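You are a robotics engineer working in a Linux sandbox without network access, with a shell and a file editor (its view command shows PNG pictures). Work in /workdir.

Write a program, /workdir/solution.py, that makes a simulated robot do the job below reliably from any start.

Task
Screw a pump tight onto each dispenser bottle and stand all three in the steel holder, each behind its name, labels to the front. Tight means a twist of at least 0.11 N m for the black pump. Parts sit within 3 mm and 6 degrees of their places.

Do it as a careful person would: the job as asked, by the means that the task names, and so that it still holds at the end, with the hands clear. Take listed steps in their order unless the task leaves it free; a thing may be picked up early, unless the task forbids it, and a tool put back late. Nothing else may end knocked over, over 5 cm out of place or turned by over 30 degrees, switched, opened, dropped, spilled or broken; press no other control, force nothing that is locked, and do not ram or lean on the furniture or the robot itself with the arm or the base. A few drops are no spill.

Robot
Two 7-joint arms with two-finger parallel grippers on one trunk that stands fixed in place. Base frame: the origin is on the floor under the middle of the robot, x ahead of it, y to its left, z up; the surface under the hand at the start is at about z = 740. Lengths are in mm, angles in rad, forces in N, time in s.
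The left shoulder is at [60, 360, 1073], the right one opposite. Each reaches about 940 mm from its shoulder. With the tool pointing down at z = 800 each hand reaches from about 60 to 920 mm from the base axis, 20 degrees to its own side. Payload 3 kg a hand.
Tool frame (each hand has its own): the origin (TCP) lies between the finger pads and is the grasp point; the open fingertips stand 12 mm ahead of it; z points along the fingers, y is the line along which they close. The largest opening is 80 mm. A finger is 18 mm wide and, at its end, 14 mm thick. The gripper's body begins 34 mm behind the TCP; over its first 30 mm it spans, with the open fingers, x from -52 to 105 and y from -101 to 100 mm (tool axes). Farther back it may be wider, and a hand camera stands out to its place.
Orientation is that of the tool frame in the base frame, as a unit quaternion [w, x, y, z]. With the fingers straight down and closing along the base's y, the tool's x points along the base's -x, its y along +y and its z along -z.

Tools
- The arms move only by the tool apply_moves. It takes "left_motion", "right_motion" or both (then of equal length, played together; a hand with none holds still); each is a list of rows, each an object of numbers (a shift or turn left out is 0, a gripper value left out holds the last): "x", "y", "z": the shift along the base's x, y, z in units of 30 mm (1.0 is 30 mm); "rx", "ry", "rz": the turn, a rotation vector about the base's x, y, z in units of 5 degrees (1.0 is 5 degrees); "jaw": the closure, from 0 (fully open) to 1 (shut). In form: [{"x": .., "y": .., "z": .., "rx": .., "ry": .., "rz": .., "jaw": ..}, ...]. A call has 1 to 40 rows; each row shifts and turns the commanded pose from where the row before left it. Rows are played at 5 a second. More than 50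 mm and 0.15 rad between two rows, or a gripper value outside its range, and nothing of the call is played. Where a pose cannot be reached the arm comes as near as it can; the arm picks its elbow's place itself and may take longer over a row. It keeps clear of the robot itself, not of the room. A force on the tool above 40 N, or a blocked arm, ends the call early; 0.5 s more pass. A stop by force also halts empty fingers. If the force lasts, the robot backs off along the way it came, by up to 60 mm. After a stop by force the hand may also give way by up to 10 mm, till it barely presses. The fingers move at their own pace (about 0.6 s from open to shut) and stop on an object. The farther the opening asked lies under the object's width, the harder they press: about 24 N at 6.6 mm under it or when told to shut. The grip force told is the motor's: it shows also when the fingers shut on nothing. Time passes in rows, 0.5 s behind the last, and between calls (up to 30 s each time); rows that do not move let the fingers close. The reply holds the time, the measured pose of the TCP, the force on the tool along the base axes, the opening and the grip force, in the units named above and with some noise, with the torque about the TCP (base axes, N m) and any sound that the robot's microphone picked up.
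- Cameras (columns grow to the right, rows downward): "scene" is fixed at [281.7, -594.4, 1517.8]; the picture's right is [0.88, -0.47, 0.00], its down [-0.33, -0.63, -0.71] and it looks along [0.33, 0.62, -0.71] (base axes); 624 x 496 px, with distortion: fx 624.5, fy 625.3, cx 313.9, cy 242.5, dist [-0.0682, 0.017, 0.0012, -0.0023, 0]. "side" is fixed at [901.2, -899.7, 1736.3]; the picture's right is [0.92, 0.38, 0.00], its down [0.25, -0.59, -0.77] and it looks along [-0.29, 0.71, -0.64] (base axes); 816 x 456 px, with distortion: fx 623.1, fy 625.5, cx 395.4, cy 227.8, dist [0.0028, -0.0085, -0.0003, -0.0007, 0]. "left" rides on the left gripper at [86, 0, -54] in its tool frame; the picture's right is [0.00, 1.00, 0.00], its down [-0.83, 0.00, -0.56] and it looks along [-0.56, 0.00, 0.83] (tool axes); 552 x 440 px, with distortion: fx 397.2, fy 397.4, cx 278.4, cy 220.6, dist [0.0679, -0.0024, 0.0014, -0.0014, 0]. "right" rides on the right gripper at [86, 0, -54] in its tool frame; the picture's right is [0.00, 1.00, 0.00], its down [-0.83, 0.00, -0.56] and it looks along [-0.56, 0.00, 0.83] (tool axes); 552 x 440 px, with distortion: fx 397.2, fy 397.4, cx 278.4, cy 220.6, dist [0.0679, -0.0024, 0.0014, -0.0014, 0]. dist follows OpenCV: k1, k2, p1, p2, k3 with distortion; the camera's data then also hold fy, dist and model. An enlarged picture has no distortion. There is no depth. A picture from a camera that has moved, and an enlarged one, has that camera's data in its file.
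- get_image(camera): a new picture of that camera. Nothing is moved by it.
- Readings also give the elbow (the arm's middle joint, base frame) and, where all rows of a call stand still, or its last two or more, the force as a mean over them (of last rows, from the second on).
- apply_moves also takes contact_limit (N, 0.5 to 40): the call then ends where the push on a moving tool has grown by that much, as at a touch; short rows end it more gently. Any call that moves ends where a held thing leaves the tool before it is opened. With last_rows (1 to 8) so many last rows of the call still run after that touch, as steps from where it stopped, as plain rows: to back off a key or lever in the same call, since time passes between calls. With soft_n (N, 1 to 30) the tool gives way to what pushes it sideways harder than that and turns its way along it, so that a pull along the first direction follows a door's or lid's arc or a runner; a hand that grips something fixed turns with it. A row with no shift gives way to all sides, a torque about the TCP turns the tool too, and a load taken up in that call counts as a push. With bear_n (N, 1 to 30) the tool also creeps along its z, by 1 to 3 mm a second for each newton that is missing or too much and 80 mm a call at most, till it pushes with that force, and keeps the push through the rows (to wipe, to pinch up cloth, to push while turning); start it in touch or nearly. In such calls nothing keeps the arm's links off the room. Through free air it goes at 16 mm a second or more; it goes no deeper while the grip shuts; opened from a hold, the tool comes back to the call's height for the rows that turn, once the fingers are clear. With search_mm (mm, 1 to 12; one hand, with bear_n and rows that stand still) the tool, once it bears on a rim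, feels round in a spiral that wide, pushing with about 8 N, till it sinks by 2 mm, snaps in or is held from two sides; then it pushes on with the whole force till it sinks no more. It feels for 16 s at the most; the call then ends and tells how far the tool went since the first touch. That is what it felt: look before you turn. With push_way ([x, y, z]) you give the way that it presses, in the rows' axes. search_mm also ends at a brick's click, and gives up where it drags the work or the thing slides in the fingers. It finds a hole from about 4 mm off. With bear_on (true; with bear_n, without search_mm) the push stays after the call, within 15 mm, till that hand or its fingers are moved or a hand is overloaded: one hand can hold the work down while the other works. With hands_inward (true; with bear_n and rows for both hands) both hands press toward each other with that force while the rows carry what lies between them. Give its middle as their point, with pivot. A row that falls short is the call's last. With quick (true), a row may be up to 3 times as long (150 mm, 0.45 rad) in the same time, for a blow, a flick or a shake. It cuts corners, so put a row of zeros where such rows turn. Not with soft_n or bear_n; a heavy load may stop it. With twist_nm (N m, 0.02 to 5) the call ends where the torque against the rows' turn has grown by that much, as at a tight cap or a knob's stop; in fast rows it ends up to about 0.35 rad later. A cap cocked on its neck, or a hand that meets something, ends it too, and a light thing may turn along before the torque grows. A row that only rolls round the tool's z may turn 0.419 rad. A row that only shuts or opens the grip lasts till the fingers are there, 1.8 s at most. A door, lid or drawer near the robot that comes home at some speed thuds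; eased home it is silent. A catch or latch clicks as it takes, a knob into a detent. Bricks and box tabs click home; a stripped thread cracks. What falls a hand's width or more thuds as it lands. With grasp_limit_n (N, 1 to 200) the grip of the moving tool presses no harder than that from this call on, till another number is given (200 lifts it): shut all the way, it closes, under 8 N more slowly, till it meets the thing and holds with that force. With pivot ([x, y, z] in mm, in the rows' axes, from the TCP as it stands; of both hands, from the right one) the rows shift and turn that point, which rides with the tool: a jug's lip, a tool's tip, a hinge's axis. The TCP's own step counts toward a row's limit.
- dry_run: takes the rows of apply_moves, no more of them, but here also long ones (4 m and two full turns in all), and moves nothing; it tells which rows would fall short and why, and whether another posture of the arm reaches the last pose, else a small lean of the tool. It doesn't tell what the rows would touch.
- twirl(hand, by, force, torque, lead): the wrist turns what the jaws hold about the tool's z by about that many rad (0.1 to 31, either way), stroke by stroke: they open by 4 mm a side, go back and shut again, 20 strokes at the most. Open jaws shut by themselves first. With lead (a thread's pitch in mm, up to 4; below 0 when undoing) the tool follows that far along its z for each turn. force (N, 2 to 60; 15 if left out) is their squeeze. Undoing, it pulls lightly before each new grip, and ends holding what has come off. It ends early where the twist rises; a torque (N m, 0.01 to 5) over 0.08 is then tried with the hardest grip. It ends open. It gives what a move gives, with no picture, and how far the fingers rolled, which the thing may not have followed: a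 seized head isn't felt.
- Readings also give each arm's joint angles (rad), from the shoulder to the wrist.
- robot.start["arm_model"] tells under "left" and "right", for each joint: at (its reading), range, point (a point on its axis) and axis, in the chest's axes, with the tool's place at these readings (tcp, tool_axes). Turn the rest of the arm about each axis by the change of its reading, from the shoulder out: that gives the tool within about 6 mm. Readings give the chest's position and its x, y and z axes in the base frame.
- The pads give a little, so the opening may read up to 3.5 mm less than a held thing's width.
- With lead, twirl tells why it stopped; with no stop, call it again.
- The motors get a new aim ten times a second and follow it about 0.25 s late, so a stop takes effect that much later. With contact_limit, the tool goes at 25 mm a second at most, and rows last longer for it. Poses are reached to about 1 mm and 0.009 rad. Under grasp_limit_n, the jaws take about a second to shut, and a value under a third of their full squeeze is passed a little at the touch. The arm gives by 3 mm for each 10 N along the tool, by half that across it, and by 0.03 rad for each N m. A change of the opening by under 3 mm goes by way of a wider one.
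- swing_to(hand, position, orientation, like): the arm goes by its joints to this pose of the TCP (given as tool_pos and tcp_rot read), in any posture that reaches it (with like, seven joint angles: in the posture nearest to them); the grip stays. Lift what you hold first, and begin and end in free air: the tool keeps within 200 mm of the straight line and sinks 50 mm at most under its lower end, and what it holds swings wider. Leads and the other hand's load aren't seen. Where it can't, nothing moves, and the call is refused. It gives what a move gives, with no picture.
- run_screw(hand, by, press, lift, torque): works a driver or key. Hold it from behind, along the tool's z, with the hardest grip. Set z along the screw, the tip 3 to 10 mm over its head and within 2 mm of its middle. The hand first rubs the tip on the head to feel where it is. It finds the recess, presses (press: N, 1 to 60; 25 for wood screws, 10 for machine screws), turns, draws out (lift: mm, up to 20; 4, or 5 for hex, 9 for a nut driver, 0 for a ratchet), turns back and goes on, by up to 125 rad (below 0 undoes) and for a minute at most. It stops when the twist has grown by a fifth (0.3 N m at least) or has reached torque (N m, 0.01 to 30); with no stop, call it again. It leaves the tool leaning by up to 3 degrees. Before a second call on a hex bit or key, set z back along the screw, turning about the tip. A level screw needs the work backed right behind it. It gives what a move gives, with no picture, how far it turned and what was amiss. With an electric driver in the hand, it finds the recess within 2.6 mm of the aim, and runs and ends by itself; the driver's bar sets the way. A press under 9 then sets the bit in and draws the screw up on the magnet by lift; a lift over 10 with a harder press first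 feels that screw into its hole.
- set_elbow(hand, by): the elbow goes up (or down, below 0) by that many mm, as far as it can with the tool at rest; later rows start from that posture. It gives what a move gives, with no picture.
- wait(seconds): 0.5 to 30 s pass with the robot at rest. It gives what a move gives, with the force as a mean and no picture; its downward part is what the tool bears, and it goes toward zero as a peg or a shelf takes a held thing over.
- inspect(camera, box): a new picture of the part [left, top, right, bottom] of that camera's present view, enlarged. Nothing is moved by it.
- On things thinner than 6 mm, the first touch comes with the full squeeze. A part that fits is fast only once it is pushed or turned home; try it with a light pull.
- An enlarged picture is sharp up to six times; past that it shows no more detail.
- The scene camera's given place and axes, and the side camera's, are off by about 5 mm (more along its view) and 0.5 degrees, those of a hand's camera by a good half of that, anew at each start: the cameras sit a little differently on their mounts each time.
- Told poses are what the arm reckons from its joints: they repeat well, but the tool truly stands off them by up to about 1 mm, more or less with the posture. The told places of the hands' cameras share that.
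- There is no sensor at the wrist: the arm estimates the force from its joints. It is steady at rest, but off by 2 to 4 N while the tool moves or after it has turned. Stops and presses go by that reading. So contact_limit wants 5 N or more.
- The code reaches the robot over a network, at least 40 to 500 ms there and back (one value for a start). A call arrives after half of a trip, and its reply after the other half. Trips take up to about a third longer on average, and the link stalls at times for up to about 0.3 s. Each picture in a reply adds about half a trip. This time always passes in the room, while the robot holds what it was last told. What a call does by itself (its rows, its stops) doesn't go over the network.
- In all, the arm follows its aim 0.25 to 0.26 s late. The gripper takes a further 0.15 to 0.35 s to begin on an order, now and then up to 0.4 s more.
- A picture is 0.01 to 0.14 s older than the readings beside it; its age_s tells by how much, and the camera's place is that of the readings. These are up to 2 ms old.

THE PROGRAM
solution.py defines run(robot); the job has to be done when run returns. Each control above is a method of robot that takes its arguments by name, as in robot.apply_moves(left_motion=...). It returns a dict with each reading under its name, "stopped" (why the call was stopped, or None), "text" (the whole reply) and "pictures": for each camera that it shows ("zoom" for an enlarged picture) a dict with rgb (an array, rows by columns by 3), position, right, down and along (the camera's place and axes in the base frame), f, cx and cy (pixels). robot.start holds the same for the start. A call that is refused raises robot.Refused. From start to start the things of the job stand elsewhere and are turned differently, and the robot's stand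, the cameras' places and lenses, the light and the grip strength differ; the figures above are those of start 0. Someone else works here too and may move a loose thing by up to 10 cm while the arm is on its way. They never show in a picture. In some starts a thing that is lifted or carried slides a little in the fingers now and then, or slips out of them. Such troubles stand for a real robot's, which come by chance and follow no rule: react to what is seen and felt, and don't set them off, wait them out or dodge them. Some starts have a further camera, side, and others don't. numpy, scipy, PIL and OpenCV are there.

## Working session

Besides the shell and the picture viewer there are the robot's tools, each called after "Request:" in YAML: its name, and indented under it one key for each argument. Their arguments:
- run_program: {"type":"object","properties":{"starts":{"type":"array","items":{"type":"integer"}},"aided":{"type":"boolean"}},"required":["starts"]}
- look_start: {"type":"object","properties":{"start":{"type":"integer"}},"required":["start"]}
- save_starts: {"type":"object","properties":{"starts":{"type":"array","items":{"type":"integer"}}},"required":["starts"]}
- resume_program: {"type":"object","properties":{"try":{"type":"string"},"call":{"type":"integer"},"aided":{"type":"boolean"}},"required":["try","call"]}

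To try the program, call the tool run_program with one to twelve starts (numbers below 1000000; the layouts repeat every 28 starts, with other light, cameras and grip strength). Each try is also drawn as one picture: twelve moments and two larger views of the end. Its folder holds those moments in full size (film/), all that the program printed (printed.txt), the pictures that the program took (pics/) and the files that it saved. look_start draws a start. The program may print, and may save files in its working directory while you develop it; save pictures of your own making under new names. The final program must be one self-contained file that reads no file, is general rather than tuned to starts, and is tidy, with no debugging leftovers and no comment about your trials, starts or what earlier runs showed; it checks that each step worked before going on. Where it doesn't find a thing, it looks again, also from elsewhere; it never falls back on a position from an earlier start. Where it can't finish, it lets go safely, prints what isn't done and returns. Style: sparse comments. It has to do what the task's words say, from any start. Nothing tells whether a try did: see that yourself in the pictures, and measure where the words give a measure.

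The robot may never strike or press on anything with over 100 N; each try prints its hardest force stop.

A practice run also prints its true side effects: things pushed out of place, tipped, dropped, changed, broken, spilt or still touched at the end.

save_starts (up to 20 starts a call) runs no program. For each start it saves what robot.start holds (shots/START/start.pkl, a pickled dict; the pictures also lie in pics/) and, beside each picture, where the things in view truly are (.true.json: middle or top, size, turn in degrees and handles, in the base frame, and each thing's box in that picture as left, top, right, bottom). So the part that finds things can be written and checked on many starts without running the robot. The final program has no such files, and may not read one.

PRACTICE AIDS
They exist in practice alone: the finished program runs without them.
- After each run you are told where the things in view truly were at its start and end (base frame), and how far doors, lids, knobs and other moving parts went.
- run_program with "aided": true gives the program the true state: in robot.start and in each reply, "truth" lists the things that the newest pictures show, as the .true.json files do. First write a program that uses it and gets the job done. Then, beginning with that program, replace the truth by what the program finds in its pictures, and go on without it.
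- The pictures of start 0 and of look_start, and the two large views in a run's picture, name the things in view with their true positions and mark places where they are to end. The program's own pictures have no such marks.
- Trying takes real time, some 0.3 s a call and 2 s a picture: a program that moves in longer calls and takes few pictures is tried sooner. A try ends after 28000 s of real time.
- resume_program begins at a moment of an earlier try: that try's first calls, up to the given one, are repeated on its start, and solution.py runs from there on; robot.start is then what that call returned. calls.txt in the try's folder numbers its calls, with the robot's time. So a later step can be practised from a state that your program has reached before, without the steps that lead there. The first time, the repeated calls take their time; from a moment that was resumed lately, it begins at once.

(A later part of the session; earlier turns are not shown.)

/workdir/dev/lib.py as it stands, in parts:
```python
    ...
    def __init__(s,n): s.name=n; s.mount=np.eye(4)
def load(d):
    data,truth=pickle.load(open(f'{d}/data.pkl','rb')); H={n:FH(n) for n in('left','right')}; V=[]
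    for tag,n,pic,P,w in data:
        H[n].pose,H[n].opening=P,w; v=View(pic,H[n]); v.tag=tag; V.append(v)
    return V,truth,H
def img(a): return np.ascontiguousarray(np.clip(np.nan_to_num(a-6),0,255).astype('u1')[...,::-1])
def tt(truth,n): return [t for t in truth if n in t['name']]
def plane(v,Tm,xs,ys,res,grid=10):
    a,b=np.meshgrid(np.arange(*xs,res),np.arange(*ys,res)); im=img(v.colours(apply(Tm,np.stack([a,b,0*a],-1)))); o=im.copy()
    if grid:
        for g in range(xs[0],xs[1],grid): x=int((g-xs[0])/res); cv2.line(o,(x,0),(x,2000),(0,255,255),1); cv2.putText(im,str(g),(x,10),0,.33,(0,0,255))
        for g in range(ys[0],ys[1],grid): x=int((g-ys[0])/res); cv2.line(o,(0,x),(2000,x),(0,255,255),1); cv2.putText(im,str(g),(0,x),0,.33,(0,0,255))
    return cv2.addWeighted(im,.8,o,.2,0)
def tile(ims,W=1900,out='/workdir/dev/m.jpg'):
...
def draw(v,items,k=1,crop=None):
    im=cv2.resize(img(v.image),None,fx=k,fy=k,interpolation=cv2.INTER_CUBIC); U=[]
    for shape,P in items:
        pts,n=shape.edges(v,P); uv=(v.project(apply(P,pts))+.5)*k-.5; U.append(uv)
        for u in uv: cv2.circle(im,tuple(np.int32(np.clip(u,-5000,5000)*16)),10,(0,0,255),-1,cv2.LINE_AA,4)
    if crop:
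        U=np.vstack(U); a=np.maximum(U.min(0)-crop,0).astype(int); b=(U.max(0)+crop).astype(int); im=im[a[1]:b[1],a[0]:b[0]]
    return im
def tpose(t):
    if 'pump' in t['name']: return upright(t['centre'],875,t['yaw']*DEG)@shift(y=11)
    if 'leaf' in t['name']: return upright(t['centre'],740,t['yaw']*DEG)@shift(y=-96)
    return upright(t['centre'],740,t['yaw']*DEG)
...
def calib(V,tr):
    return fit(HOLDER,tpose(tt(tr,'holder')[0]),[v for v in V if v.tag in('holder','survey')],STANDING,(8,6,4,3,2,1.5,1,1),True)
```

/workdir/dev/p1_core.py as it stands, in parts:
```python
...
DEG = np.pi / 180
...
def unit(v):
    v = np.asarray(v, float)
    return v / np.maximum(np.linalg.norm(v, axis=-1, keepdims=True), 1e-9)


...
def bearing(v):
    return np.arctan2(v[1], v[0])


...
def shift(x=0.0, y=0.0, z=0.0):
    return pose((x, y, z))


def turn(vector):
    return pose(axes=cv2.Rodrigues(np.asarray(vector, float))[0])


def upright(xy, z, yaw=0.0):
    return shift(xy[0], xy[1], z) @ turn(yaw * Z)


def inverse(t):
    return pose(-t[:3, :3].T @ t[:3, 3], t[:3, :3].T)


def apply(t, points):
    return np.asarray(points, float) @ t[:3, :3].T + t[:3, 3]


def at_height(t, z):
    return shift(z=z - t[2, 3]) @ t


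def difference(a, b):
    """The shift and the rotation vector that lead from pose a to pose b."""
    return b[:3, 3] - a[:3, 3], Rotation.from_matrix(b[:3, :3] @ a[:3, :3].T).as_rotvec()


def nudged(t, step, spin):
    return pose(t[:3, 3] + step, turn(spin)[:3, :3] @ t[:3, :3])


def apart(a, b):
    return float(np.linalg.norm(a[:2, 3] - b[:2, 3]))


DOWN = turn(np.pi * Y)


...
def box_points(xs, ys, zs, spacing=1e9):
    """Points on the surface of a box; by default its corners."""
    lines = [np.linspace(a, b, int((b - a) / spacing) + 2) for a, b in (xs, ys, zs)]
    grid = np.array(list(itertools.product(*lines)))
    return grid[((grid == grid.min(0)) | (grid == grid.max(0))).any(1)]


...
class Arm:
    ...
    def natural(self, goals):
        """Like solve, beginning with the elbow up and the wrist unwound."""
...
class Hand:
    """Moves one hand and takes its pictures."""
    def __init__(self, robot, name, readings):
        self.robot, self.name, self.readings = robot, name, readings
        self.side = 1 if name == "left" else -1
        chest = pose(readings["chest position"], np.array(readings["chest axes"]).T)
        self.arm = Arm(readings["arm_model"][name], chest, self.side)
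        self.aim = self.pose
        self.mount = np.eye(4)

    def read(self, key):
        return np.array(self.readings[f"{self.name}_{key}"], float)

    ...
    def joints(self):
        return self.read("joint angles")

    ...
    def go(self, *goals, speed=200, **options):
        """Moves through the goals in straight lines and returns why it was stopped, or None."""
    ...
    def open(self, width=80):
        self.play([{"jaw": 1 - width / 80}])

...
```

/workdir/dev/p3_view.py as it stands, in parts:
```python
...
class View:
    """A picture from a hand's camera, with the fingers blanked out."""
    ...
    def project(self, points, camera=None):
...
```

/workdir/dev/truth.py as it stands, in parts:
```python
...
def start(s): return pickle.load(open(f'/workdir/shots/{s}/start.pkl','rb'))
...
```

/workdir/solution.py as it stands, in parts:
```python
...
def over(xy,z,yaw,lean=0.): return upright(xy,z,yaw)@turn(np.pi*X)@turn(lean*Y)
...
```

View /workdir/start0/pics/000_scene.png

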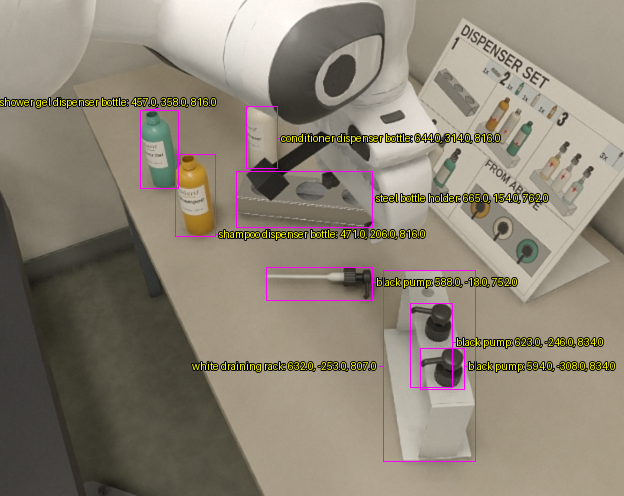

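```bash
cd /workdir; cat > dev/g3.py <<'E'
exec(open('/workdir/dev/lib.py').read())
ims=[]
for d in sorted(glob.glob('runs/016_*'))[:4]:
    V,tr,H=load(d)
    for v in V:
        if v.tag=='survey': ims.append(cv2.resize(img(v.image),None,fx=.85,fy=.85))
tile(ims)
E
python dev/g3.py; cat dev/truth.py; python dev/truth.py 2>/dev/null | head -60
```

```text
import json,glob,pickle
def truth(s):
    out={}
    for f in sorted(glob.glob(f'/workdir/shots/{s}/pics/*.true.json')):
        for t in json.load(open(f))['things']:
            out[(t['name'],tuple(t['centre']))]=t
    return sorted(out.values(),key=lambda t:t['name'])
def start(s): return pickle.load(open(f'/workdir/shots/{s}/start.pkl','rb'))
if __name__=='__main__':
    for s in range(28):
        d=start(s)
        print('==',s,list(d['pictures']),d['left_tool_pos'],d['right_tool_pos'],d['pictures']['scene']['position'],d['chest position'])
        print('   ',' | '.join(f"{t['name'][:9]} {[int(x) for x in t['centre']]} {int(t['yaw'])}" + (f" T{t['tilt']}" if t['tilt'] else '') for t in truth(s)))
    import collections
    print(collections.Counter((t['name'],tuple(t['size']),tuple(t['foot_top_z'])) for s in range(28) for t in truth(s)))
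== 0 ['scene', 'right', 'left', 'side'] [512.2, 293.3, 1108.0] [541.6, -180.1, 1074.2] [ 281.7 -594.4 1517.8] [-0.1, -0.1, 1072.9]
    black pum [588, -18, 752] 61 T90 | black pum [623, -246, 834] -130 | black pum [594, -308, 834] -110 | condition [644, 314, 816] -80 | shampoo d [471, 206, 816] -35 | shower ge [457, 358, 816] -55 | steel bot [665, 154, 762] 143 | white dra [632, -253, 807] -115
== 1 ['scene', 'right', 'left', 'side'] [562.2, 290.7, 1064.4] [584.8, -189.4, 1123.9] [ 152.2 -613.  1485.8] [0.0, -0.1, 1072.9]
    black pum [396, -111, 834] -77 | black pum [400, -171, 834] -102 | black pum [403, -240, 834] -82 | condition [575, 418, 816] -168 | leaflet [899, 114, 873] -87 | shampoo d [545, 232, 816] 4 | shower ge [430, 384, 816] -119 | steel bot [643, 67, 762] 50 | white dra [411, -173, 807] -87
== 2 ['scene', 'right', 'left', 'side'] [538.2, 200.5, 1143.8] [602.6, -321.5, 1081.6] [  164.9 -1091.7  2203.8] [-0.0, -0.1, 1073.0]
    black pum [464, -188, 834] -88 | black pum [456, -247, 834] -113 | black pum [426, -382, 756] 174 T90 | condition [657, 317, 816] 78 | leaflet [834, -51, 873] -99 | shampoo d [589, 230, 816] -60 | shower ge [447, 323, 816] 149 | steel bot [531, 8, 762] 59 | white dra [466, -252, 807] -98
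== 3 ['scene', 'right', 'left', 'side'] [488.5, 338.7, 1132.0] [656.9, -145.3, 1044.8] [ 156.   749.3 1490.4] [0.3, -0.1, 1073.1]
    black pum [543, -58, 834] -90 | black pum [532, -117, 834] -115 | black pum [532, -288, 752] -87 T90 | condition [719, 458, 816] -61 | leaflet [892, 168, 873] -93 | shampoo d [651, 300, 816] -14 | shower ge [460, 417, 816] -96 | steel bot [543, 137, 762] 135 | white dra [542, -122, 807] -100
== 4 ['scene', 'right', 'left', 'side'] [473.4, 200.7, 1078.2] [483.6, -232.7, 1085.5] [ 917.8 -691.2 1455.5] [0.1, -0.1, 1073.0]
    black pum [568, -182, 834] -92 | black pum [556, -241, 834] -117 | black pum [536, -379, 752] 69 T90 | condition [635, 416, 816] 119 | shampoo d [432, 233, 816] -31 | shower ge [532, 392, 816] 156 | steel bot [625, 95, 762] 68 | white dra [565, -246, 807] -102
== 5 ['scene', 'right', 'left', 'side'] [534.3, 119.3, 1099.2] [476.0, -232.8, 1054.7] [ 874.9 -794.8 1447.5] [-0.1, -0.0, 1073.0]
    black pum [606, -236, 834] -58 | black pum [628, -292, 834] -83 | black pum [693, -390, 752] -12 T90 | condition [647, 302, 816] -116 | shampoo d [598, 211, 816] 74 | shower ge [425, 355, 816] 75 | steel bot [647, 27, 762] -115 | white dra [639, -290, 807] -68
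== 6 ['scene', 'right', 'left', 'side'] [569.6, 353.9, 1137.2] [505.4, -125.3, 1152.0] [  78.5  689.6 1607.9] [-0.1, -0.0, 1073.0]
    black pum [479, 18, 834] -114 | black pum [446, -33, 834] -139 | black pum [408, -90, 834] -119 | condition [713, 500, 816] -118 | leaflet [865, 259, 873] -90 | shampoo d [557, 343, 816] 127 | shower ge [542, 482, 816] -144 | steel bot [606, 140, 762] -88 | white dra [453, -41, 807] -124
== 7 ['scene', 'right', 'left', 'side'] [569.2, 235.9, 1113.2] [595.1, -262.5, 1053.0] [ 307.4  577.2 1605.6] [0.0, -0.0, 1073.0]
    black pum [489, -206, 834] -89 | black pum [480, -265, 834] -114 | black pum [484, -389, 754] 116 T88 | condition [616, 301, 816] -71 | leaflet [803, 152, 873] -88 | shampoo d [492, 169, 816] -70 | shower ge [388, 288, 816] -54 | steel bot [464, 25, 762] 0 | white dra [490, -270, 807] -99
== 8 ['scene', 'right', 'left', 'side'] [601.9, 213.0, 1070.3] [500.0, -272.7, 1117.7] [ -153.3 -1337.1  1793.3] [-0.1, 0.1, 1073.0]
    black pum [461, -148, 834] -111 | black pum [430, -200, 834] -136 | black pum [534, -398, 752] -78 T90 | condition [667, 266, 816] -140 | shampoo d [492, 257, 816] -68 | shower ge [419, 341, 816] 115 | steel bot [602, 56, 762] -36 | white dra [438, -208, 807] -121
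== 9 ['scene', 'right', 'left', 'side'] [542.9, 181.8, 1152.5] [463.6, -315.0, 1059.3] [ 258.2  705.8 1493.1] [-0.1, -0.0, 1073.1]
    black pum [383, -215, 834] -72 | black pum [391, -275, 834] -97 | black pum [400, -432, 752] 85 T90 | condition [525, 242, 816] -84 | shampoo d [401, 253, 816] 91 | shower ge [365, 375, 816] 105 | steel bot [523, 68, 762] 42 | white dra [402, -277, 807] -82
== 10 ['scene', 'right', 'left', 'side'] [599.5, 238.7, 1120.6] [582.5, -241.5, 1072.1] [ 208.7  742.1 1555.5] [0.1, 0.2, 1072.9]
    black pum [384, -175, 834] -70 | black pum [394, -235, 834] -95 | black pum [406, -302, 834] -75 | condition [607, 384, 816] -155 | leaflet [769, 90, 873] -89 | shampoo d [456, 198, 816] 52 | shower ge [302, 431, 816] -18 | steel bot [421, 33, 762] -140 | white dra [405, -236, 807] -80
== 11 ['scene', 'right', 'left', 'side'] [644.4, 108.7, 1150.1] [435.1, -286.1, 1092.1] [ 150.4 -830.7 1396.6] [0.1, 0.1, 1073.0]
    black pum [514, -269, 752] 133 T90 | black pum [478, -398, 834] -119 | black pum [460, -464, 834] -99 | condition [447, 253, 816] 60 | leaflet [814, -39, 873] -91 | shampoo d [531, 182, 816] 21 | shower ge [323, 244, 816] 10 | steel bot [497, -32, 762] 17 | white dra [487, -403, 807] -104
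== 12 ['scene', 'right', 'left', 'side'] [583.5, 297.8, 1076.8] [581.6, -221.8, 1049.1] [ 372.4  780.5 1381.2] [-0.1, 0.0, 1072.8]
    black pum [631, -47, 752] 96 T90 | black pum [678, -246, 834] -68 | black pum [719, -301, 834] -48 | condition [770, 368, 816] -142 | shampoo d [542, 218, 816] -83 | shower ge [675, 427, 816] -92 | steel bot [678, 156, 762] -117 | white dra [688, -242, 807] -53
== 13 ['scene', 'right', 'left', 'side'] [553.1, 188.0, 1098.1] [451.8, -279.5, 1108.3] [  762.7 -1103.   1637.3] [-0.0, 0.1, 1073.1]
    black pum [527, -205, 834] -68 | black pum [540, -264, 834] -93 | black pum [578, -412, 752] 74 T90 | condition [678, 350, 816] -126 | leaflet [787, 60, 873] -91 | shampoo d [460, 239, 816] 141 | shower ge [427, 413, 816] -174 | steel bot [562, 39, 762] 89 | white dra [551, -264, 807] -78
== 14 ['scene', 'right', 'left', 'side'] [623.0, 234.9, 1122.2] [524.4, -166.8, 1121.7] [ 319.3  784.1 1536.7] [-0.1, 0.1, 1072.9]
    black pum [603, -179, 834] -60 | black pum [624, -236, 834] -85 | black pum [672, -345, 752] -70 T90 | condition [692, 487, 816] 179 | leaflet [906, 162, 873] -93 | shampoo d [688, 146, 816] -33 | shower ge [591, 429, 816] -122 | steel bot [644, 25, 762] -15 | white dra [635, -235, 807] -70
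== 15 ['scene', 'right', 'left', 'side'] [570.0, 286.9, 1113.5] [502.9, -194.3, 1098.1] [   7.6  666.  1502.8] [0.1, 0.0, 1073.2]
    black pum [331, -151, 834] -56 | black pum [356, -206, 834] -81 | black pum [408, -348, 752] 109 T90 | condition [551, 436, 816] 178 | leaflet [811, 113, 873] -89 | shampoo d [484, 258, 816] 52 | shower ge [475, 428, 816] -85 | steel bot [521, 20, 762] 152 | white dra [367, -204, 807] -66
== 16 ['scene', 'right', 'left', 'side'] [600.6, 245.0, 1106.3] [537.7, -250.9, 1151.4] [ 260.1  719.  1452.2] [-0.0, 0.0, 1072.9]
    black pum [557, -167, 834] -67 | black pum [570, -226, 834] -92 | black pum [607, -363, 752] 87 T90 | condition [595, 373, 816] -105 | leaflet [911, 148, 873] -97 | shampoo d [676, 164, 816] -141 | shower ge [430, 395, 816] -149 | steel bot [634, -21, 762] 13 | white dra [581, -226, 807] -77
== 17 ['scene', 'right', 'left', 'side'] [539.0, 251.5, 1130.5] [499.4, -256.7, 1096.0] [ 244.7  720.7 1428.7] [0.0, -0.0, 1073.1]
    black pum [606, -181, 834] -101 | black pum [585, -238, 834] -126 | black pum [560, -302, 834] -106 | condition [703, 340, 816] -155 | shampoo d [569, 182, 816] 75 | shower ge [657, 235, 816] -47 | steel bot [723, 10, 762] -12 | white dra [594, -244, 807] -111
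== 18 ['scene', 'right', 'left', 'side'] [649.8, 219.3, 1093.5] [623.3, -281.9, 1074.0] [ 300.7 -778.  1401.5] [0.2, -0.0, 1073.0]
    black pum [553, -140, 834] -63 | black pum [571, -198, 834] -88 | black pum [624, -298, 752] -44 T90 | condition [484, 270, 816] -86 | leaflet [851, 96, 873] -88 | shampoo d [591, 252, 816] -80 | shower ge [372, 380, 816] -108 | steel bot [595, 81, 762] -49 | white dra [582, -197, 807] -73
== 19 ['scene', 'right', 'left', 'side'] [572.9, 258.1, 1100.3] [473.4, -209.8, 1107.9] [ 426.7 -713.8 1533.8] [-0.1, -0.1, 1072.9]
    black pum [674, -188, 834] -44 | black pum [709, -237, 834] -69 | black pum [620, -420, 752] 85 T90 | condition [797, 360, 816] -137 | shampoo d [644, 213, 816] -49 | shower ge [642, 416, 816] -80 | steel bot [680, 2, 762] -28 | white dra [720, -233, 807] -54
== 20 ['scene', 'right', 'left', 'side'] [524.3, 166.8, 1078.4] [548.8, -223.6, 1123.7] [ 232.   674.7 1570.6] [-0.2, 0.1, 1073.0]
    black pum [547, -152, 834] -85 | black pum [542, -212, 834] -110 | black pum [536, -281, 834] -90 | condition [694, 399, 816] 52 | leaflet [870, 121, 873] -82 | shampoo d [466, 237, 816] 167 | shower ge [471, 389, 816] 55 | steel bot [535, -2, 762] -21 | white dra [552, -216, 807] -95
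== 21 ['scene', 'right', 'left', 'side'] [423.6, 390.3, 1118.8] [590.4, -71.5, 1128.3] [ 572.6  756.6 1648. ] [-0.1, 0.0, 1072.9]
    black pum [653, 103, 752] -78 T90 | black pum [601, -49, 834] -124 | black pum [578, -113, 834] -104 | condition [744, 489, 816] -101 | shampoo d [664, 333, 816] -67 | shower ge [541, 388, 816] 22 | steel bot [665, 237, 762] 0 | white dra [610, -55, 807] -109
== 22 ['scene', 'right', 'left', 'side'] [561.2, 166.8, 1079.6] [555.8, -327.4, 1051.3] [ 936.2 -703.7 1468. ] [-0.0, 0.0, 1073.0]
    black pum [589, -178, 834] -55 | black pum [615, -232, 834] -80 | black pum [697, -338, 752] -58 T90 | condition [789, 411, 816] -155 | shampoo d [690, 238, 816] 179 | shower ge [495, 346, 816] 61 | steel bot [693, -40, 762] 11 | white dra [625, -231, 807] -65
== 23 ['scene', 'right', 'left', 'side'] [457.9, 263.1, 1152.2] [551.5, -142.9, 1119.2] [ 441.9  519.7 1674.8] [0.1, 0.2, 1073.0]
    black pum [676, -48, 752] -69 T90 | black pum [690, -283, 834] -85 | black pum [714, -348, 834] -65 | condition [660, 381, 816] -146 | shampoo d [528, 166, 816] 134 | shower ge [649, 279, 816] -48 | steel bot [764, 119, 762] 88 | white dra [701, -282, 807] -70
== 24 ['scene', 'right', 'left', 'side'] [575.5, 253.0, 1067.1] [564.3, -212.0, 1049.0] [ 208.2  727.1 1581.1] [0.1, -0.0, 1073.0]
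    black pum [482, -56, 752] -115 T90 | black pum [444, -187, 834] -120 | black pum [425, -254, 834] -100 | condition [631, 423, 816] -141 | leaflet [918, 109, 873] -91 | shampoo d [530, 234, 816] 115 | shower ge [442, 295, 816] 40 | steel bot [593, 59, 762] 175 | white dra [453, -193, 807] -105
== 25 ['scene', 'right', 'left', 'side'] [532.9, 192.8, 1051.0] [570.9, -305.5, 1112.5] [ 292.6  813.6 1497.7] [0.1, 0.1, 1073.1]
    black pum [585, -221, 834] -116 | black pum [549, -270, 834] -141 | black pum [508, -325, 834] -121 | condition [593, 334, 816] -122 | shampoo d [493, 271, 816] -42 | shower ge [522, 457, 816] 96 | steel bot [529, 74, 762] -33 | white dra [556, -278, 807] -126
== 26 ['scene', 'right', 'left', 'side'] [391.9, 359.3, 1121.4] [628.3, -46.9, 1047.3] [ 453.   818.4 1529. ] [0.1, 0.0, 1073.2]
    black pum [470, 111, 753] 79 T90 | black pum [500, -13, 834] -91 | black pum [516, -80, 834] -71 | condition [643, 466, 816] -158 | leaflet [848, 112, 873] -89 | shampoo d [431, 313, 816] -100 | shower ge [448, 439, 816] 42 | steel bot [576, 217, 762] 176 | white dra [511, -13, 807] -76
== 27 ['scene', 'right', 'left', 'side'] [588.8, 199.7, 1080.8] [625.7, -292.1, 1090.9] [ 134.8 -658.9 1434.9] [0.0, -0.1, 1073.1]
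    black pum [523, -172, 834] -114 | black pum [489, -222, 834] -139 | black pum [451, -279, 834] -119 | condition [492, 415, 816] -87 | leaflet [779, -29, 873] -83 | shampoo d [467, 195, 816] 17 | shower ge [319, 416, 816] 165 | steel bot [493, 32, 762] 136 | white dra [497, -230, 807] -124
Counter({('black pump', (32.0, 54.0, 169.0), (750.0, 919.0)): 63, ('conditioner dispenser bottle', (52.0, 52.0, 152.0), (740.0, 892.0)): 28, ('shampoo dispenser bottle', (52.0, 52.0, 152.0), (740.0, 892.0)): 28, ('shower gel dispenser bottle', (52.0, 52.0, 152.0), (740.0, 892.0)): 28, ('steel bottle holder', (256.0, 72.0, 45.0), (740.0, 785.0)): 28, ('white draining rack', (210.0, 90.0, 135.0), (740.0, 875.0)): 28, ('black pump', (32.0, 54.0, 169.0), (727.0, 776.0)): 18, ('leaflet', (420.0, 193.0, 265.0), (740.0, 1005.0)): 16, ('black pump', (32.0, 54.0, 169.0), (731.0, 780.0)): 1, ('black pump', (32.0, 54.0, 169.0), (735.0, 774.0)): 1, ('black pump', (32.0, 54.0, 169.0), (732.0, 775.0)): 1})
```

View /workdir/dev/m.jpg

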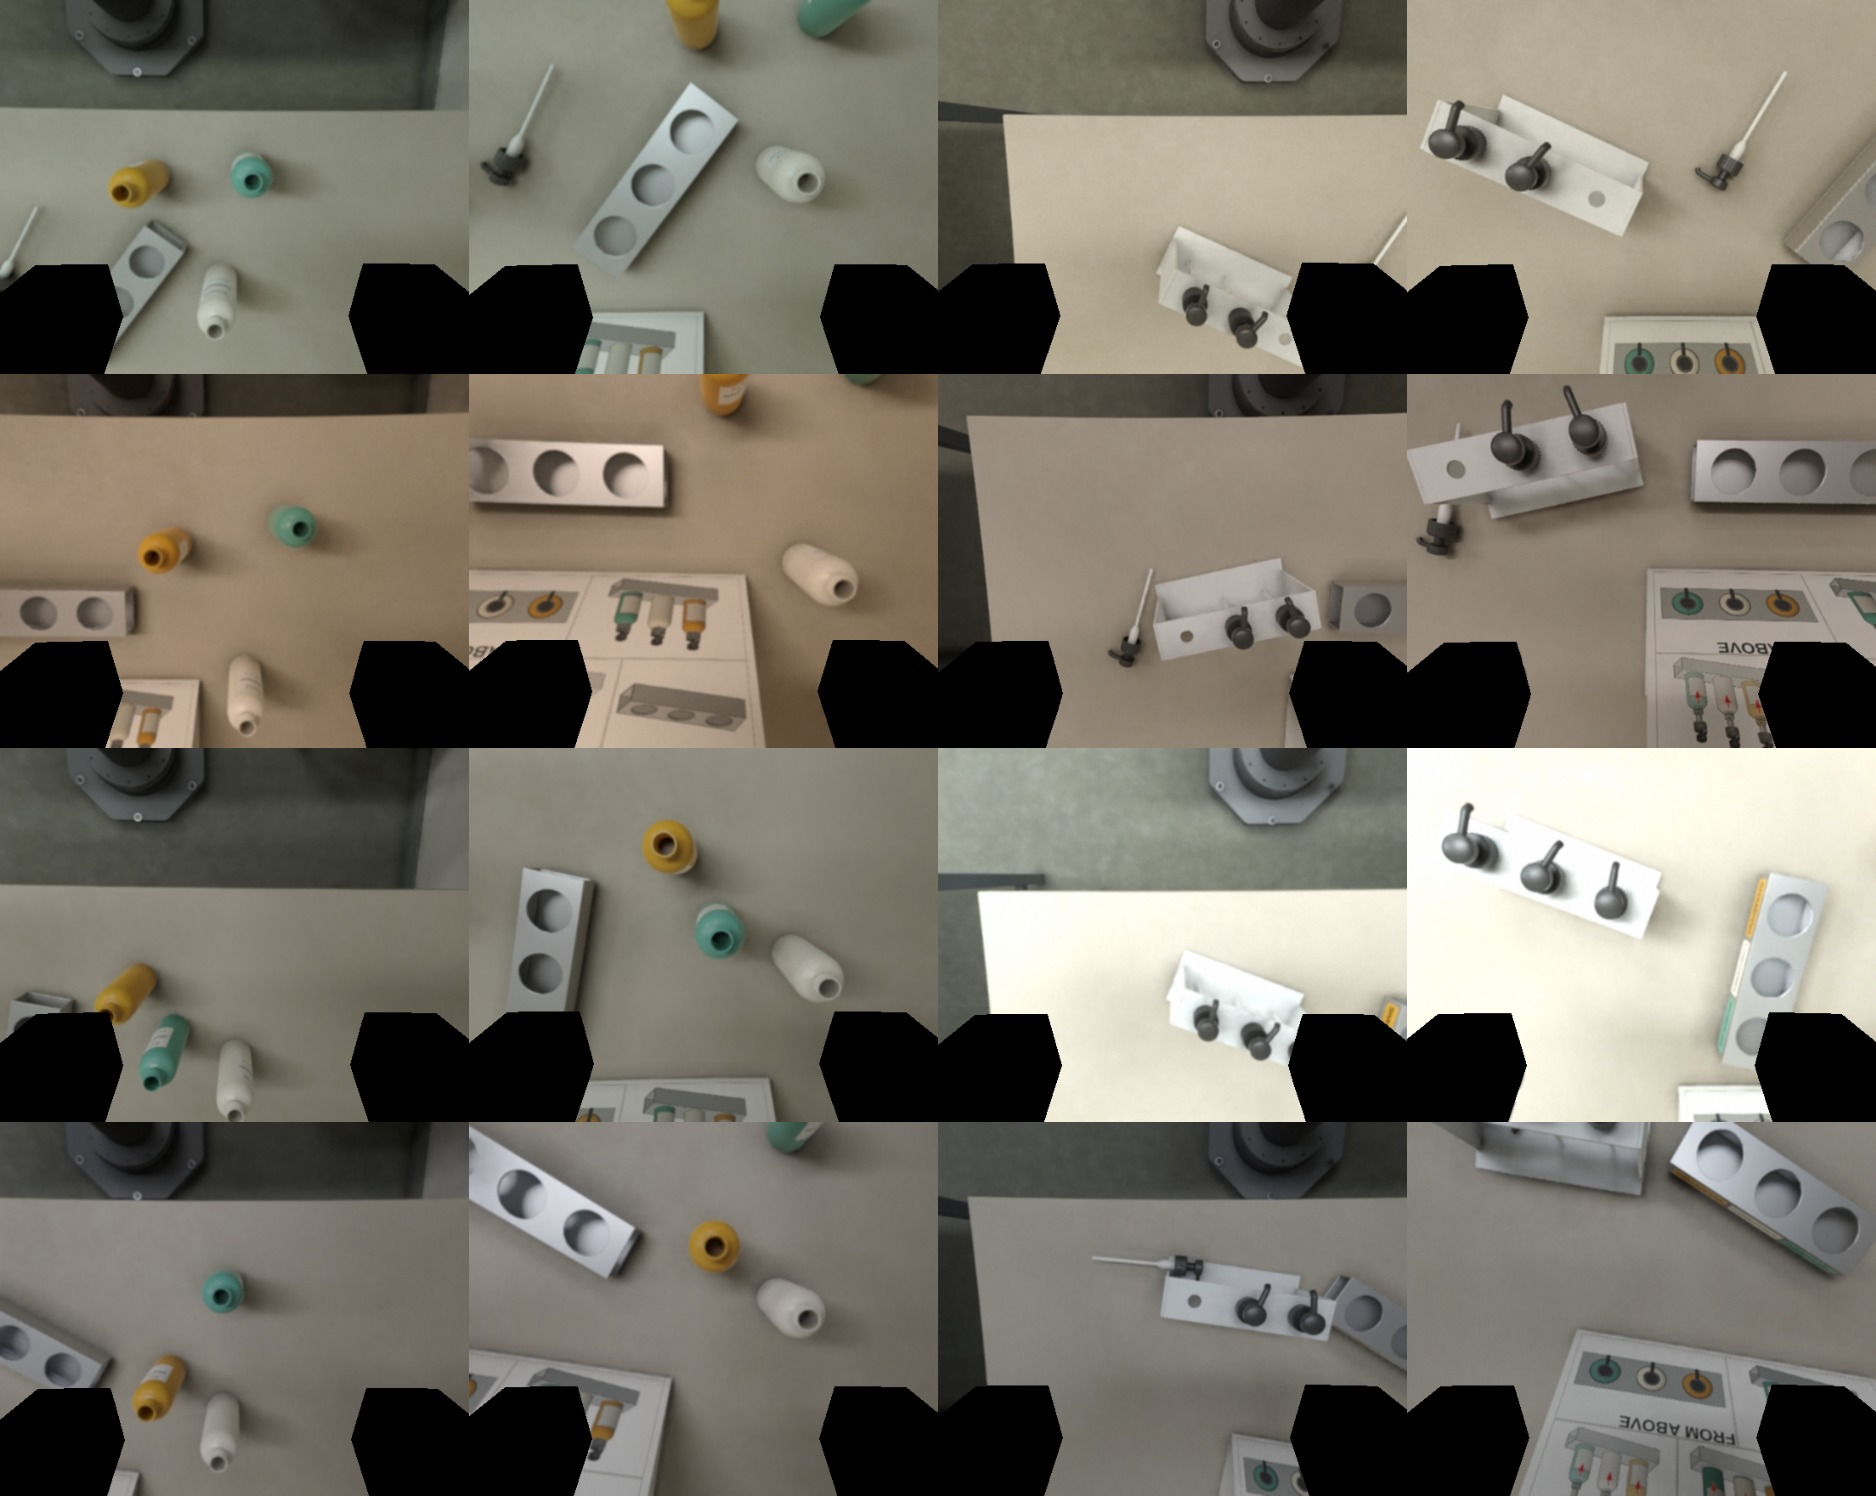

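```bash
cd /workdir; cat > dev/g3.py <<'E'
exec(open('/workdir/dev/lib.py').read())
ims=[]
for d in ['runs/016_start0','runs/016_start23','runs/016_start9']:
    V,tr,H=load(d); calib(V,tr)
    for v in V:
        if v.tag=='lying':
            t=[t for t in tt(tr,'pump') if t['tilt']][0]; print(t)
            ims.append(plane(v,upright(t['centre'],755,(t['yaw']+90)*DEG),(-100,100),(-50,50),.22))
    for v in V:
        if v.tag=='pump' and not d.endswith('9'):
            P0=min([tpose(t) for t in tt(tr,'pump')],key=lambda p:apart(p,v.tool)); P=fit(PUMP_HEAD,P0,[v],STANDING)
            ims.append(draw(v,[(PUMP_HEAD,P)],1.5,15))
tile(ims)
E
python dev/g3.py
```

```text
{'name': 'black pump', 'centre': [588.0, -18.0, 752.0], 'size': [32.0, 54.0, 169.0], 'yaw': 61.0, 'tilt': 90, 'foot_top_z': [727.0, 776.0]}
{'name': 'black pump', 'centre': [676.0, -48.0, 752.0], 'size': [32.0, 54.0, 169.0], 'yaw': -69.0, 'tilt': 90, 'foot_top_z': [727.0, 776.0]}
{'name': 'black pump', 'centre': [400.0, -432.0, 752.0], 'size': [32.0, 54.0, 169.0], 'yaw': 85.0, 'tilt': 90, 'foot_top_z': [727.0, 776.0]}
```

View /workdir/dev/m.jpg

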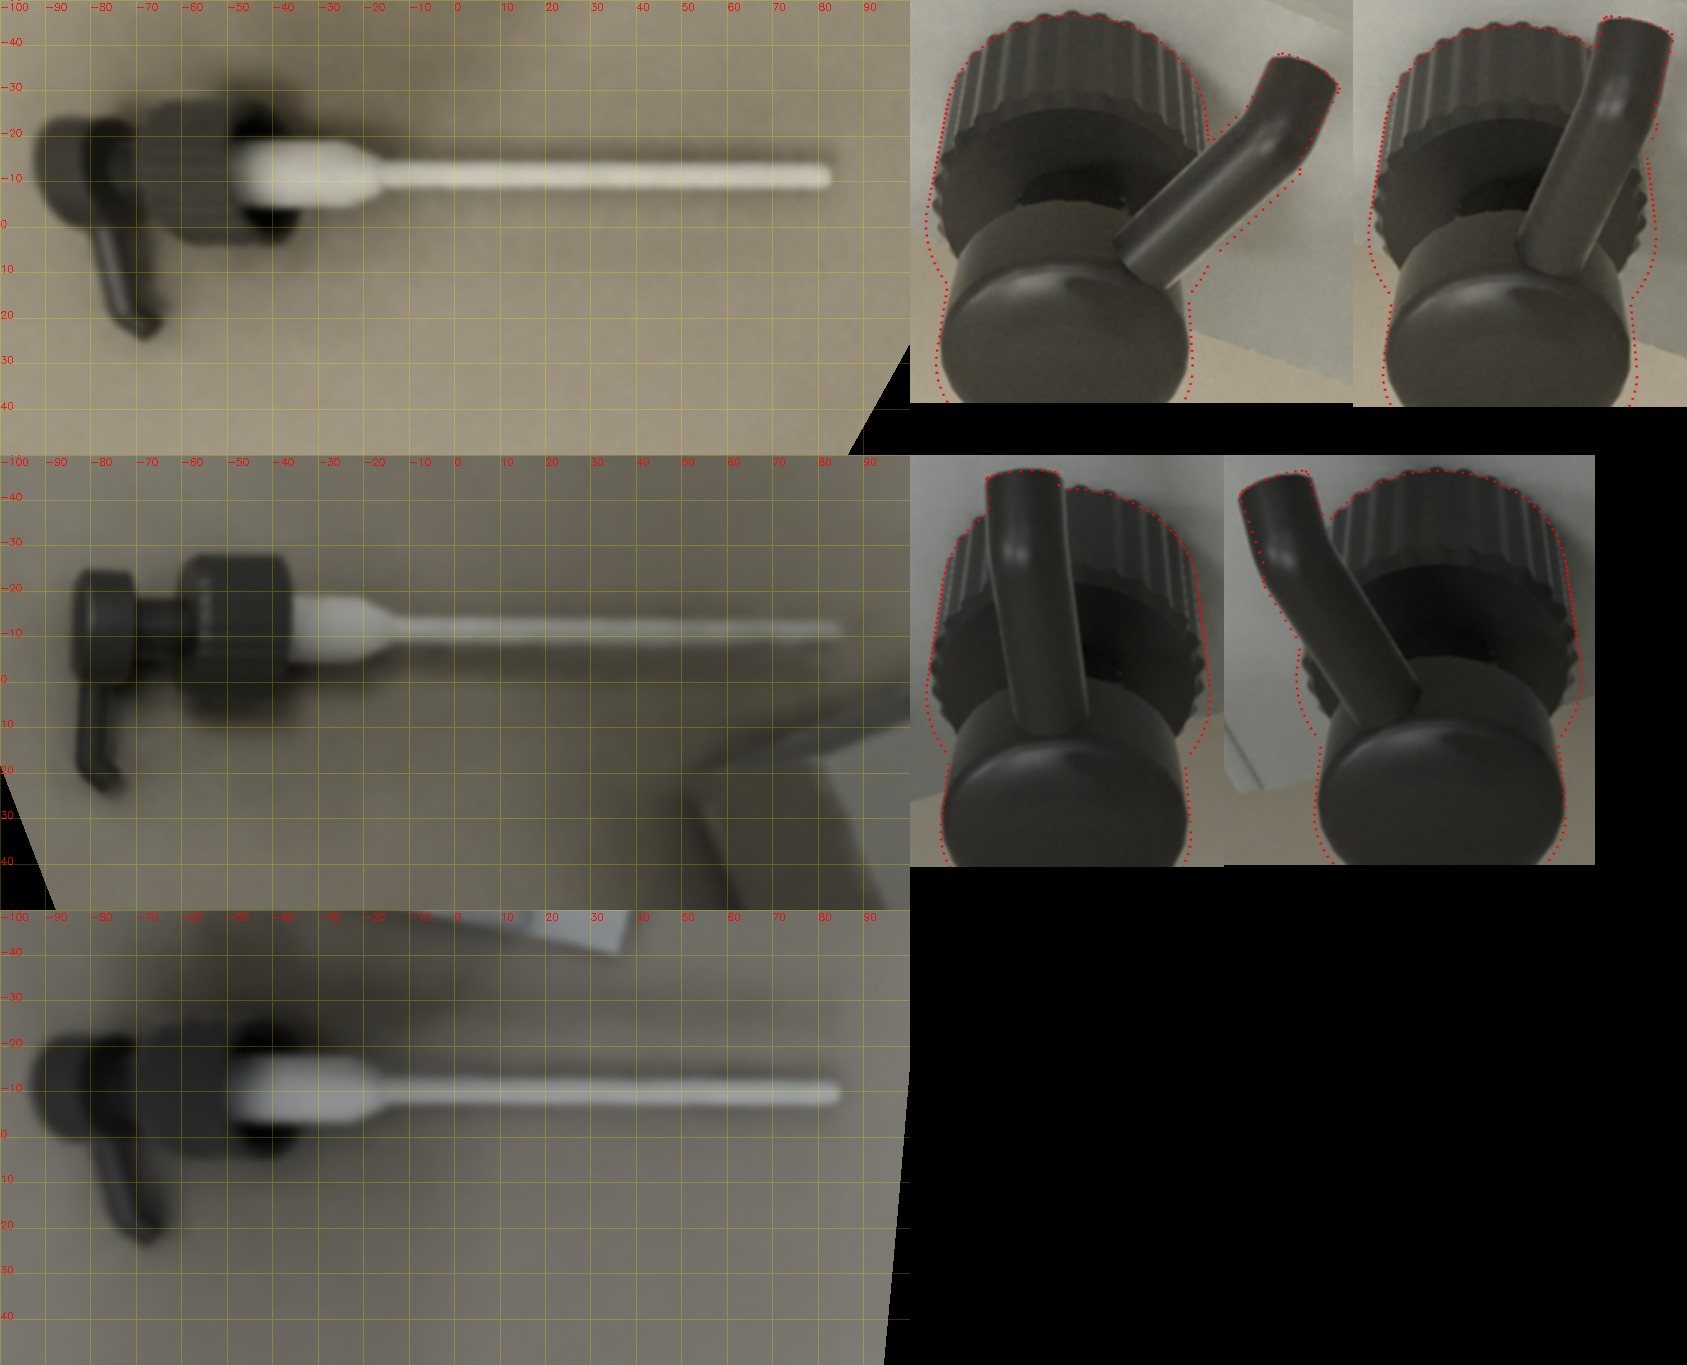

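```bash
cd /workdir; python - <<'E'
import re
s=open('dev/p1_core.py').read()
s=s.replace('''        self.mount = np.eye(4)

    def read''','''        self.mount = np.eye(4)
        self.first_view = View(robot.start["pictures"][name], self)

    def read''')
s+='''
    def look(self, points=None):
        """A new view; with points, enlarged to the part of the picture that holds them."""
        if points is None:
            return View(self.robot.get_image(camera=self.name)["pictures"][self.name], self)
        whole = self.first_view
        seen = whole.project(apply(whole.tool @ inverse(self.pose), points))
        size = np.array(whole.image.shape[1::-1])
        half = size * np.clip((np.ptp(seen, axis=0) / size).max() / 2 + 0.04, 0.1, 0.5)
        middle = np.clip((seen.min(0) + seen.max(0)) / 2, half, size - half)
        box = np.r_[middle - half, middle + half].astype(int).tolist()
        return View(self.robot.inspect(camera=self.name, box=box)["pictures"]["zoom"], self)
'''
s=s.replace('''DOWN = turn(np.pi * Y)
''','''def over(xy, z, yaw, lean=0.0):
    """A tool pose with the fingers down and the camera toward yaw; lean turns the fingers that way."""
    return upright(xy, z, yaw) @ turn(np.pi * X) @ turn(lean * Y)
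''')
open('dev/p1_core.py','w').write(s)
E
cat > dev/dbg.py <<'E'

import sys as _sys, pickle as _pickle, time as _time
def T(rd,n): return [t for t in rd['truth'] if n in t['name']]
_DATA=[]; TAG=['']; TRUTH={}
_vi=View.__init__
def _vinit(self,picture,hand):
    _vi(self,picture,hand); self.n=len(_DATA)
    p={k:v for k,v in picture.items() if k!='rgb'}; p['jpg']=cv2.imencode('.png',picture['rgb'])[1]
    _DATA.append((TAG[0],hand.name,p,hand.pose,hand.opening))
View.__init__=_vinit
class Spy:
    def __init__(s,r): s._r=r; s.start=r.start; s.Refused=r.Refused; s.n=0; s.t=0
    def __getattr__(s,k):
        def f(**a):
            s.n+=1; r=getattr(s._r,k)(**a); s.t=r.get('time_s',s.t)
            for t in r.get('truth',[]): TRUTH[(t['name'],tuple(t['centre']))]=t
            x=[x[:160] for x in r['text'].split('\n') if any(w in x for w in('heard','leant','struck','left the','slid'))]
            if r['stopped'] or x: print(f'      #{s.n} t={s.t} {k} stopped:',str(r['stopped'])[:110],x)
            return r
        return f
_run=globals().get('run')
def run(robot):
    global SPY
    so=_sys.stdout; _sys.stdout=open('log.txt','w',buffering=1)
    np.set_printoptions(precision=2,suppress=True,linewidth=200)
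    robot=SPY=Spy(robot)
    try:
        if 'exp' in globals():
            rd=dict(robot.start); exp(robot,rd,Hand(robot,'left',rd),Hand(robot,'right',rd))
        else: _run(robot)
    except Exception:
        import traceback; traceback.print_exc(file=_sys.stdout)
    _pickle.dump((_DATA,list(TRUTH.values())),open('data.pkl','wb'))
    _sys.stdout=so
E
cat > dev/e.py <<'E'
def exp(robot,rd,L,R):
    def pic(h,tag,pts=None): TAG[0]=tag; return h.look(pts)
    def travel(h,G):
        q,s=h.arm.natural(G)
        if s[0]<.08: return False
        roll=(q[0,6]-h.joints[6])*h.arm.roll_sign
        st,sp=difference(h.aim@turn(roll*Z),G)
        h.go(*[nudged(h.aim@turn(roll*k/4*Z),st*k/4,sp*k/4) for k in range(1,5)]); return True
    def tt(n): return [t for t in TRUTH.values() if n in t['name']]
    def park(h): travel(h,over((330,h.side*400),1170,np.pi))
    park(R)
    for h in (L,R):
        for x,y,z in ((450,370,1195),(670,370,1120),(630,60,1120),(450,60,1195)):
            print(travel(h,over((x,y*h.side),z,np.pi,24*DEG))); pic(h,'survey')
        park(h)
    hol=tt('holder')[0]; c=np.array(hol['centre'][:2])
    for h in (L,R):
        out=c-h.arm.shoulder[:2]; b=bearing(-out); cc=h.arm.shoulder[:2]+unit(out)*min(np.linalg.norm(out),690)
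        for yaw,z in ((1.7,980),(0,1060),(-1.7,980)):
            if travel(h,over(cc,z,b+yaw)): pic(h,'holder')
        if h is L:
            for t in tt('dispenser'):
                p=np.array(t['centre']); b=bearing(h.arm.shoulder-p)
                for a in (-2.9,-1.45,0,1.45):
                    if travel(h,over(p,940,b-a)): pic(h,t['name'],apply(upright(p,740),np.vstack(BOTTLE.pieces)))
                    else: print('no',a)
        else:
            done=False
            for t in sorted(tt('pump'),key=lambda t:t['tilt']):
                p=np.array(t['centre']); b=bearing(h.arm.shoulder-p)
                if t['tilt']:
                    for a in (-1.45,0,1.45):
                        if travel(h,over(p,950,b-a)): pic(h,'lying',p+box_points((-85,85),(-85,85),(0,1)))
                elif not done:
                    done=True; P=upright(p,875,t['yaw']*DEG)@shift(y=11)
                    for a in (-2.9,-1.45,0,1.45):
                        if travel(h,over(P[:2,3],950,b-a)): pic(h,'pump',apply(P,np.vstack(PUMP_TOP)))
        travel(h,at_height(h.pose,1040)); park(h)
E
cat dev/p[0-9]_*.py dev/dbg.py dev/e.py > solution.py
python - <<'E'
s=open('/workdir/dev/lib.py').read()
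s=s.replace("        H[n].pose,","        if 'jpg' in pic: pic['rgb']=cv2.imdecode(pic['jpg'],1)\n        H[n].pose,")
s=s.replace("def load(d):","def load(d,only=None):").replace("    for tag,n,pic,P,w in data:\n","    for i,(tag,n,pic,P,w) in enumerate(data):\n        if only is not None and i not in only and tag not in only: continue\n").replace("v.tag=tag;","v.tag=tag; v.n=i;")
open('/workdir/dev/lib.py','w').write(s)
E
df -h /workdir | tail -1; du -sh runs
```

```text
/dev/vda        252G  1.8G   80G   3% /
291M	runs
```

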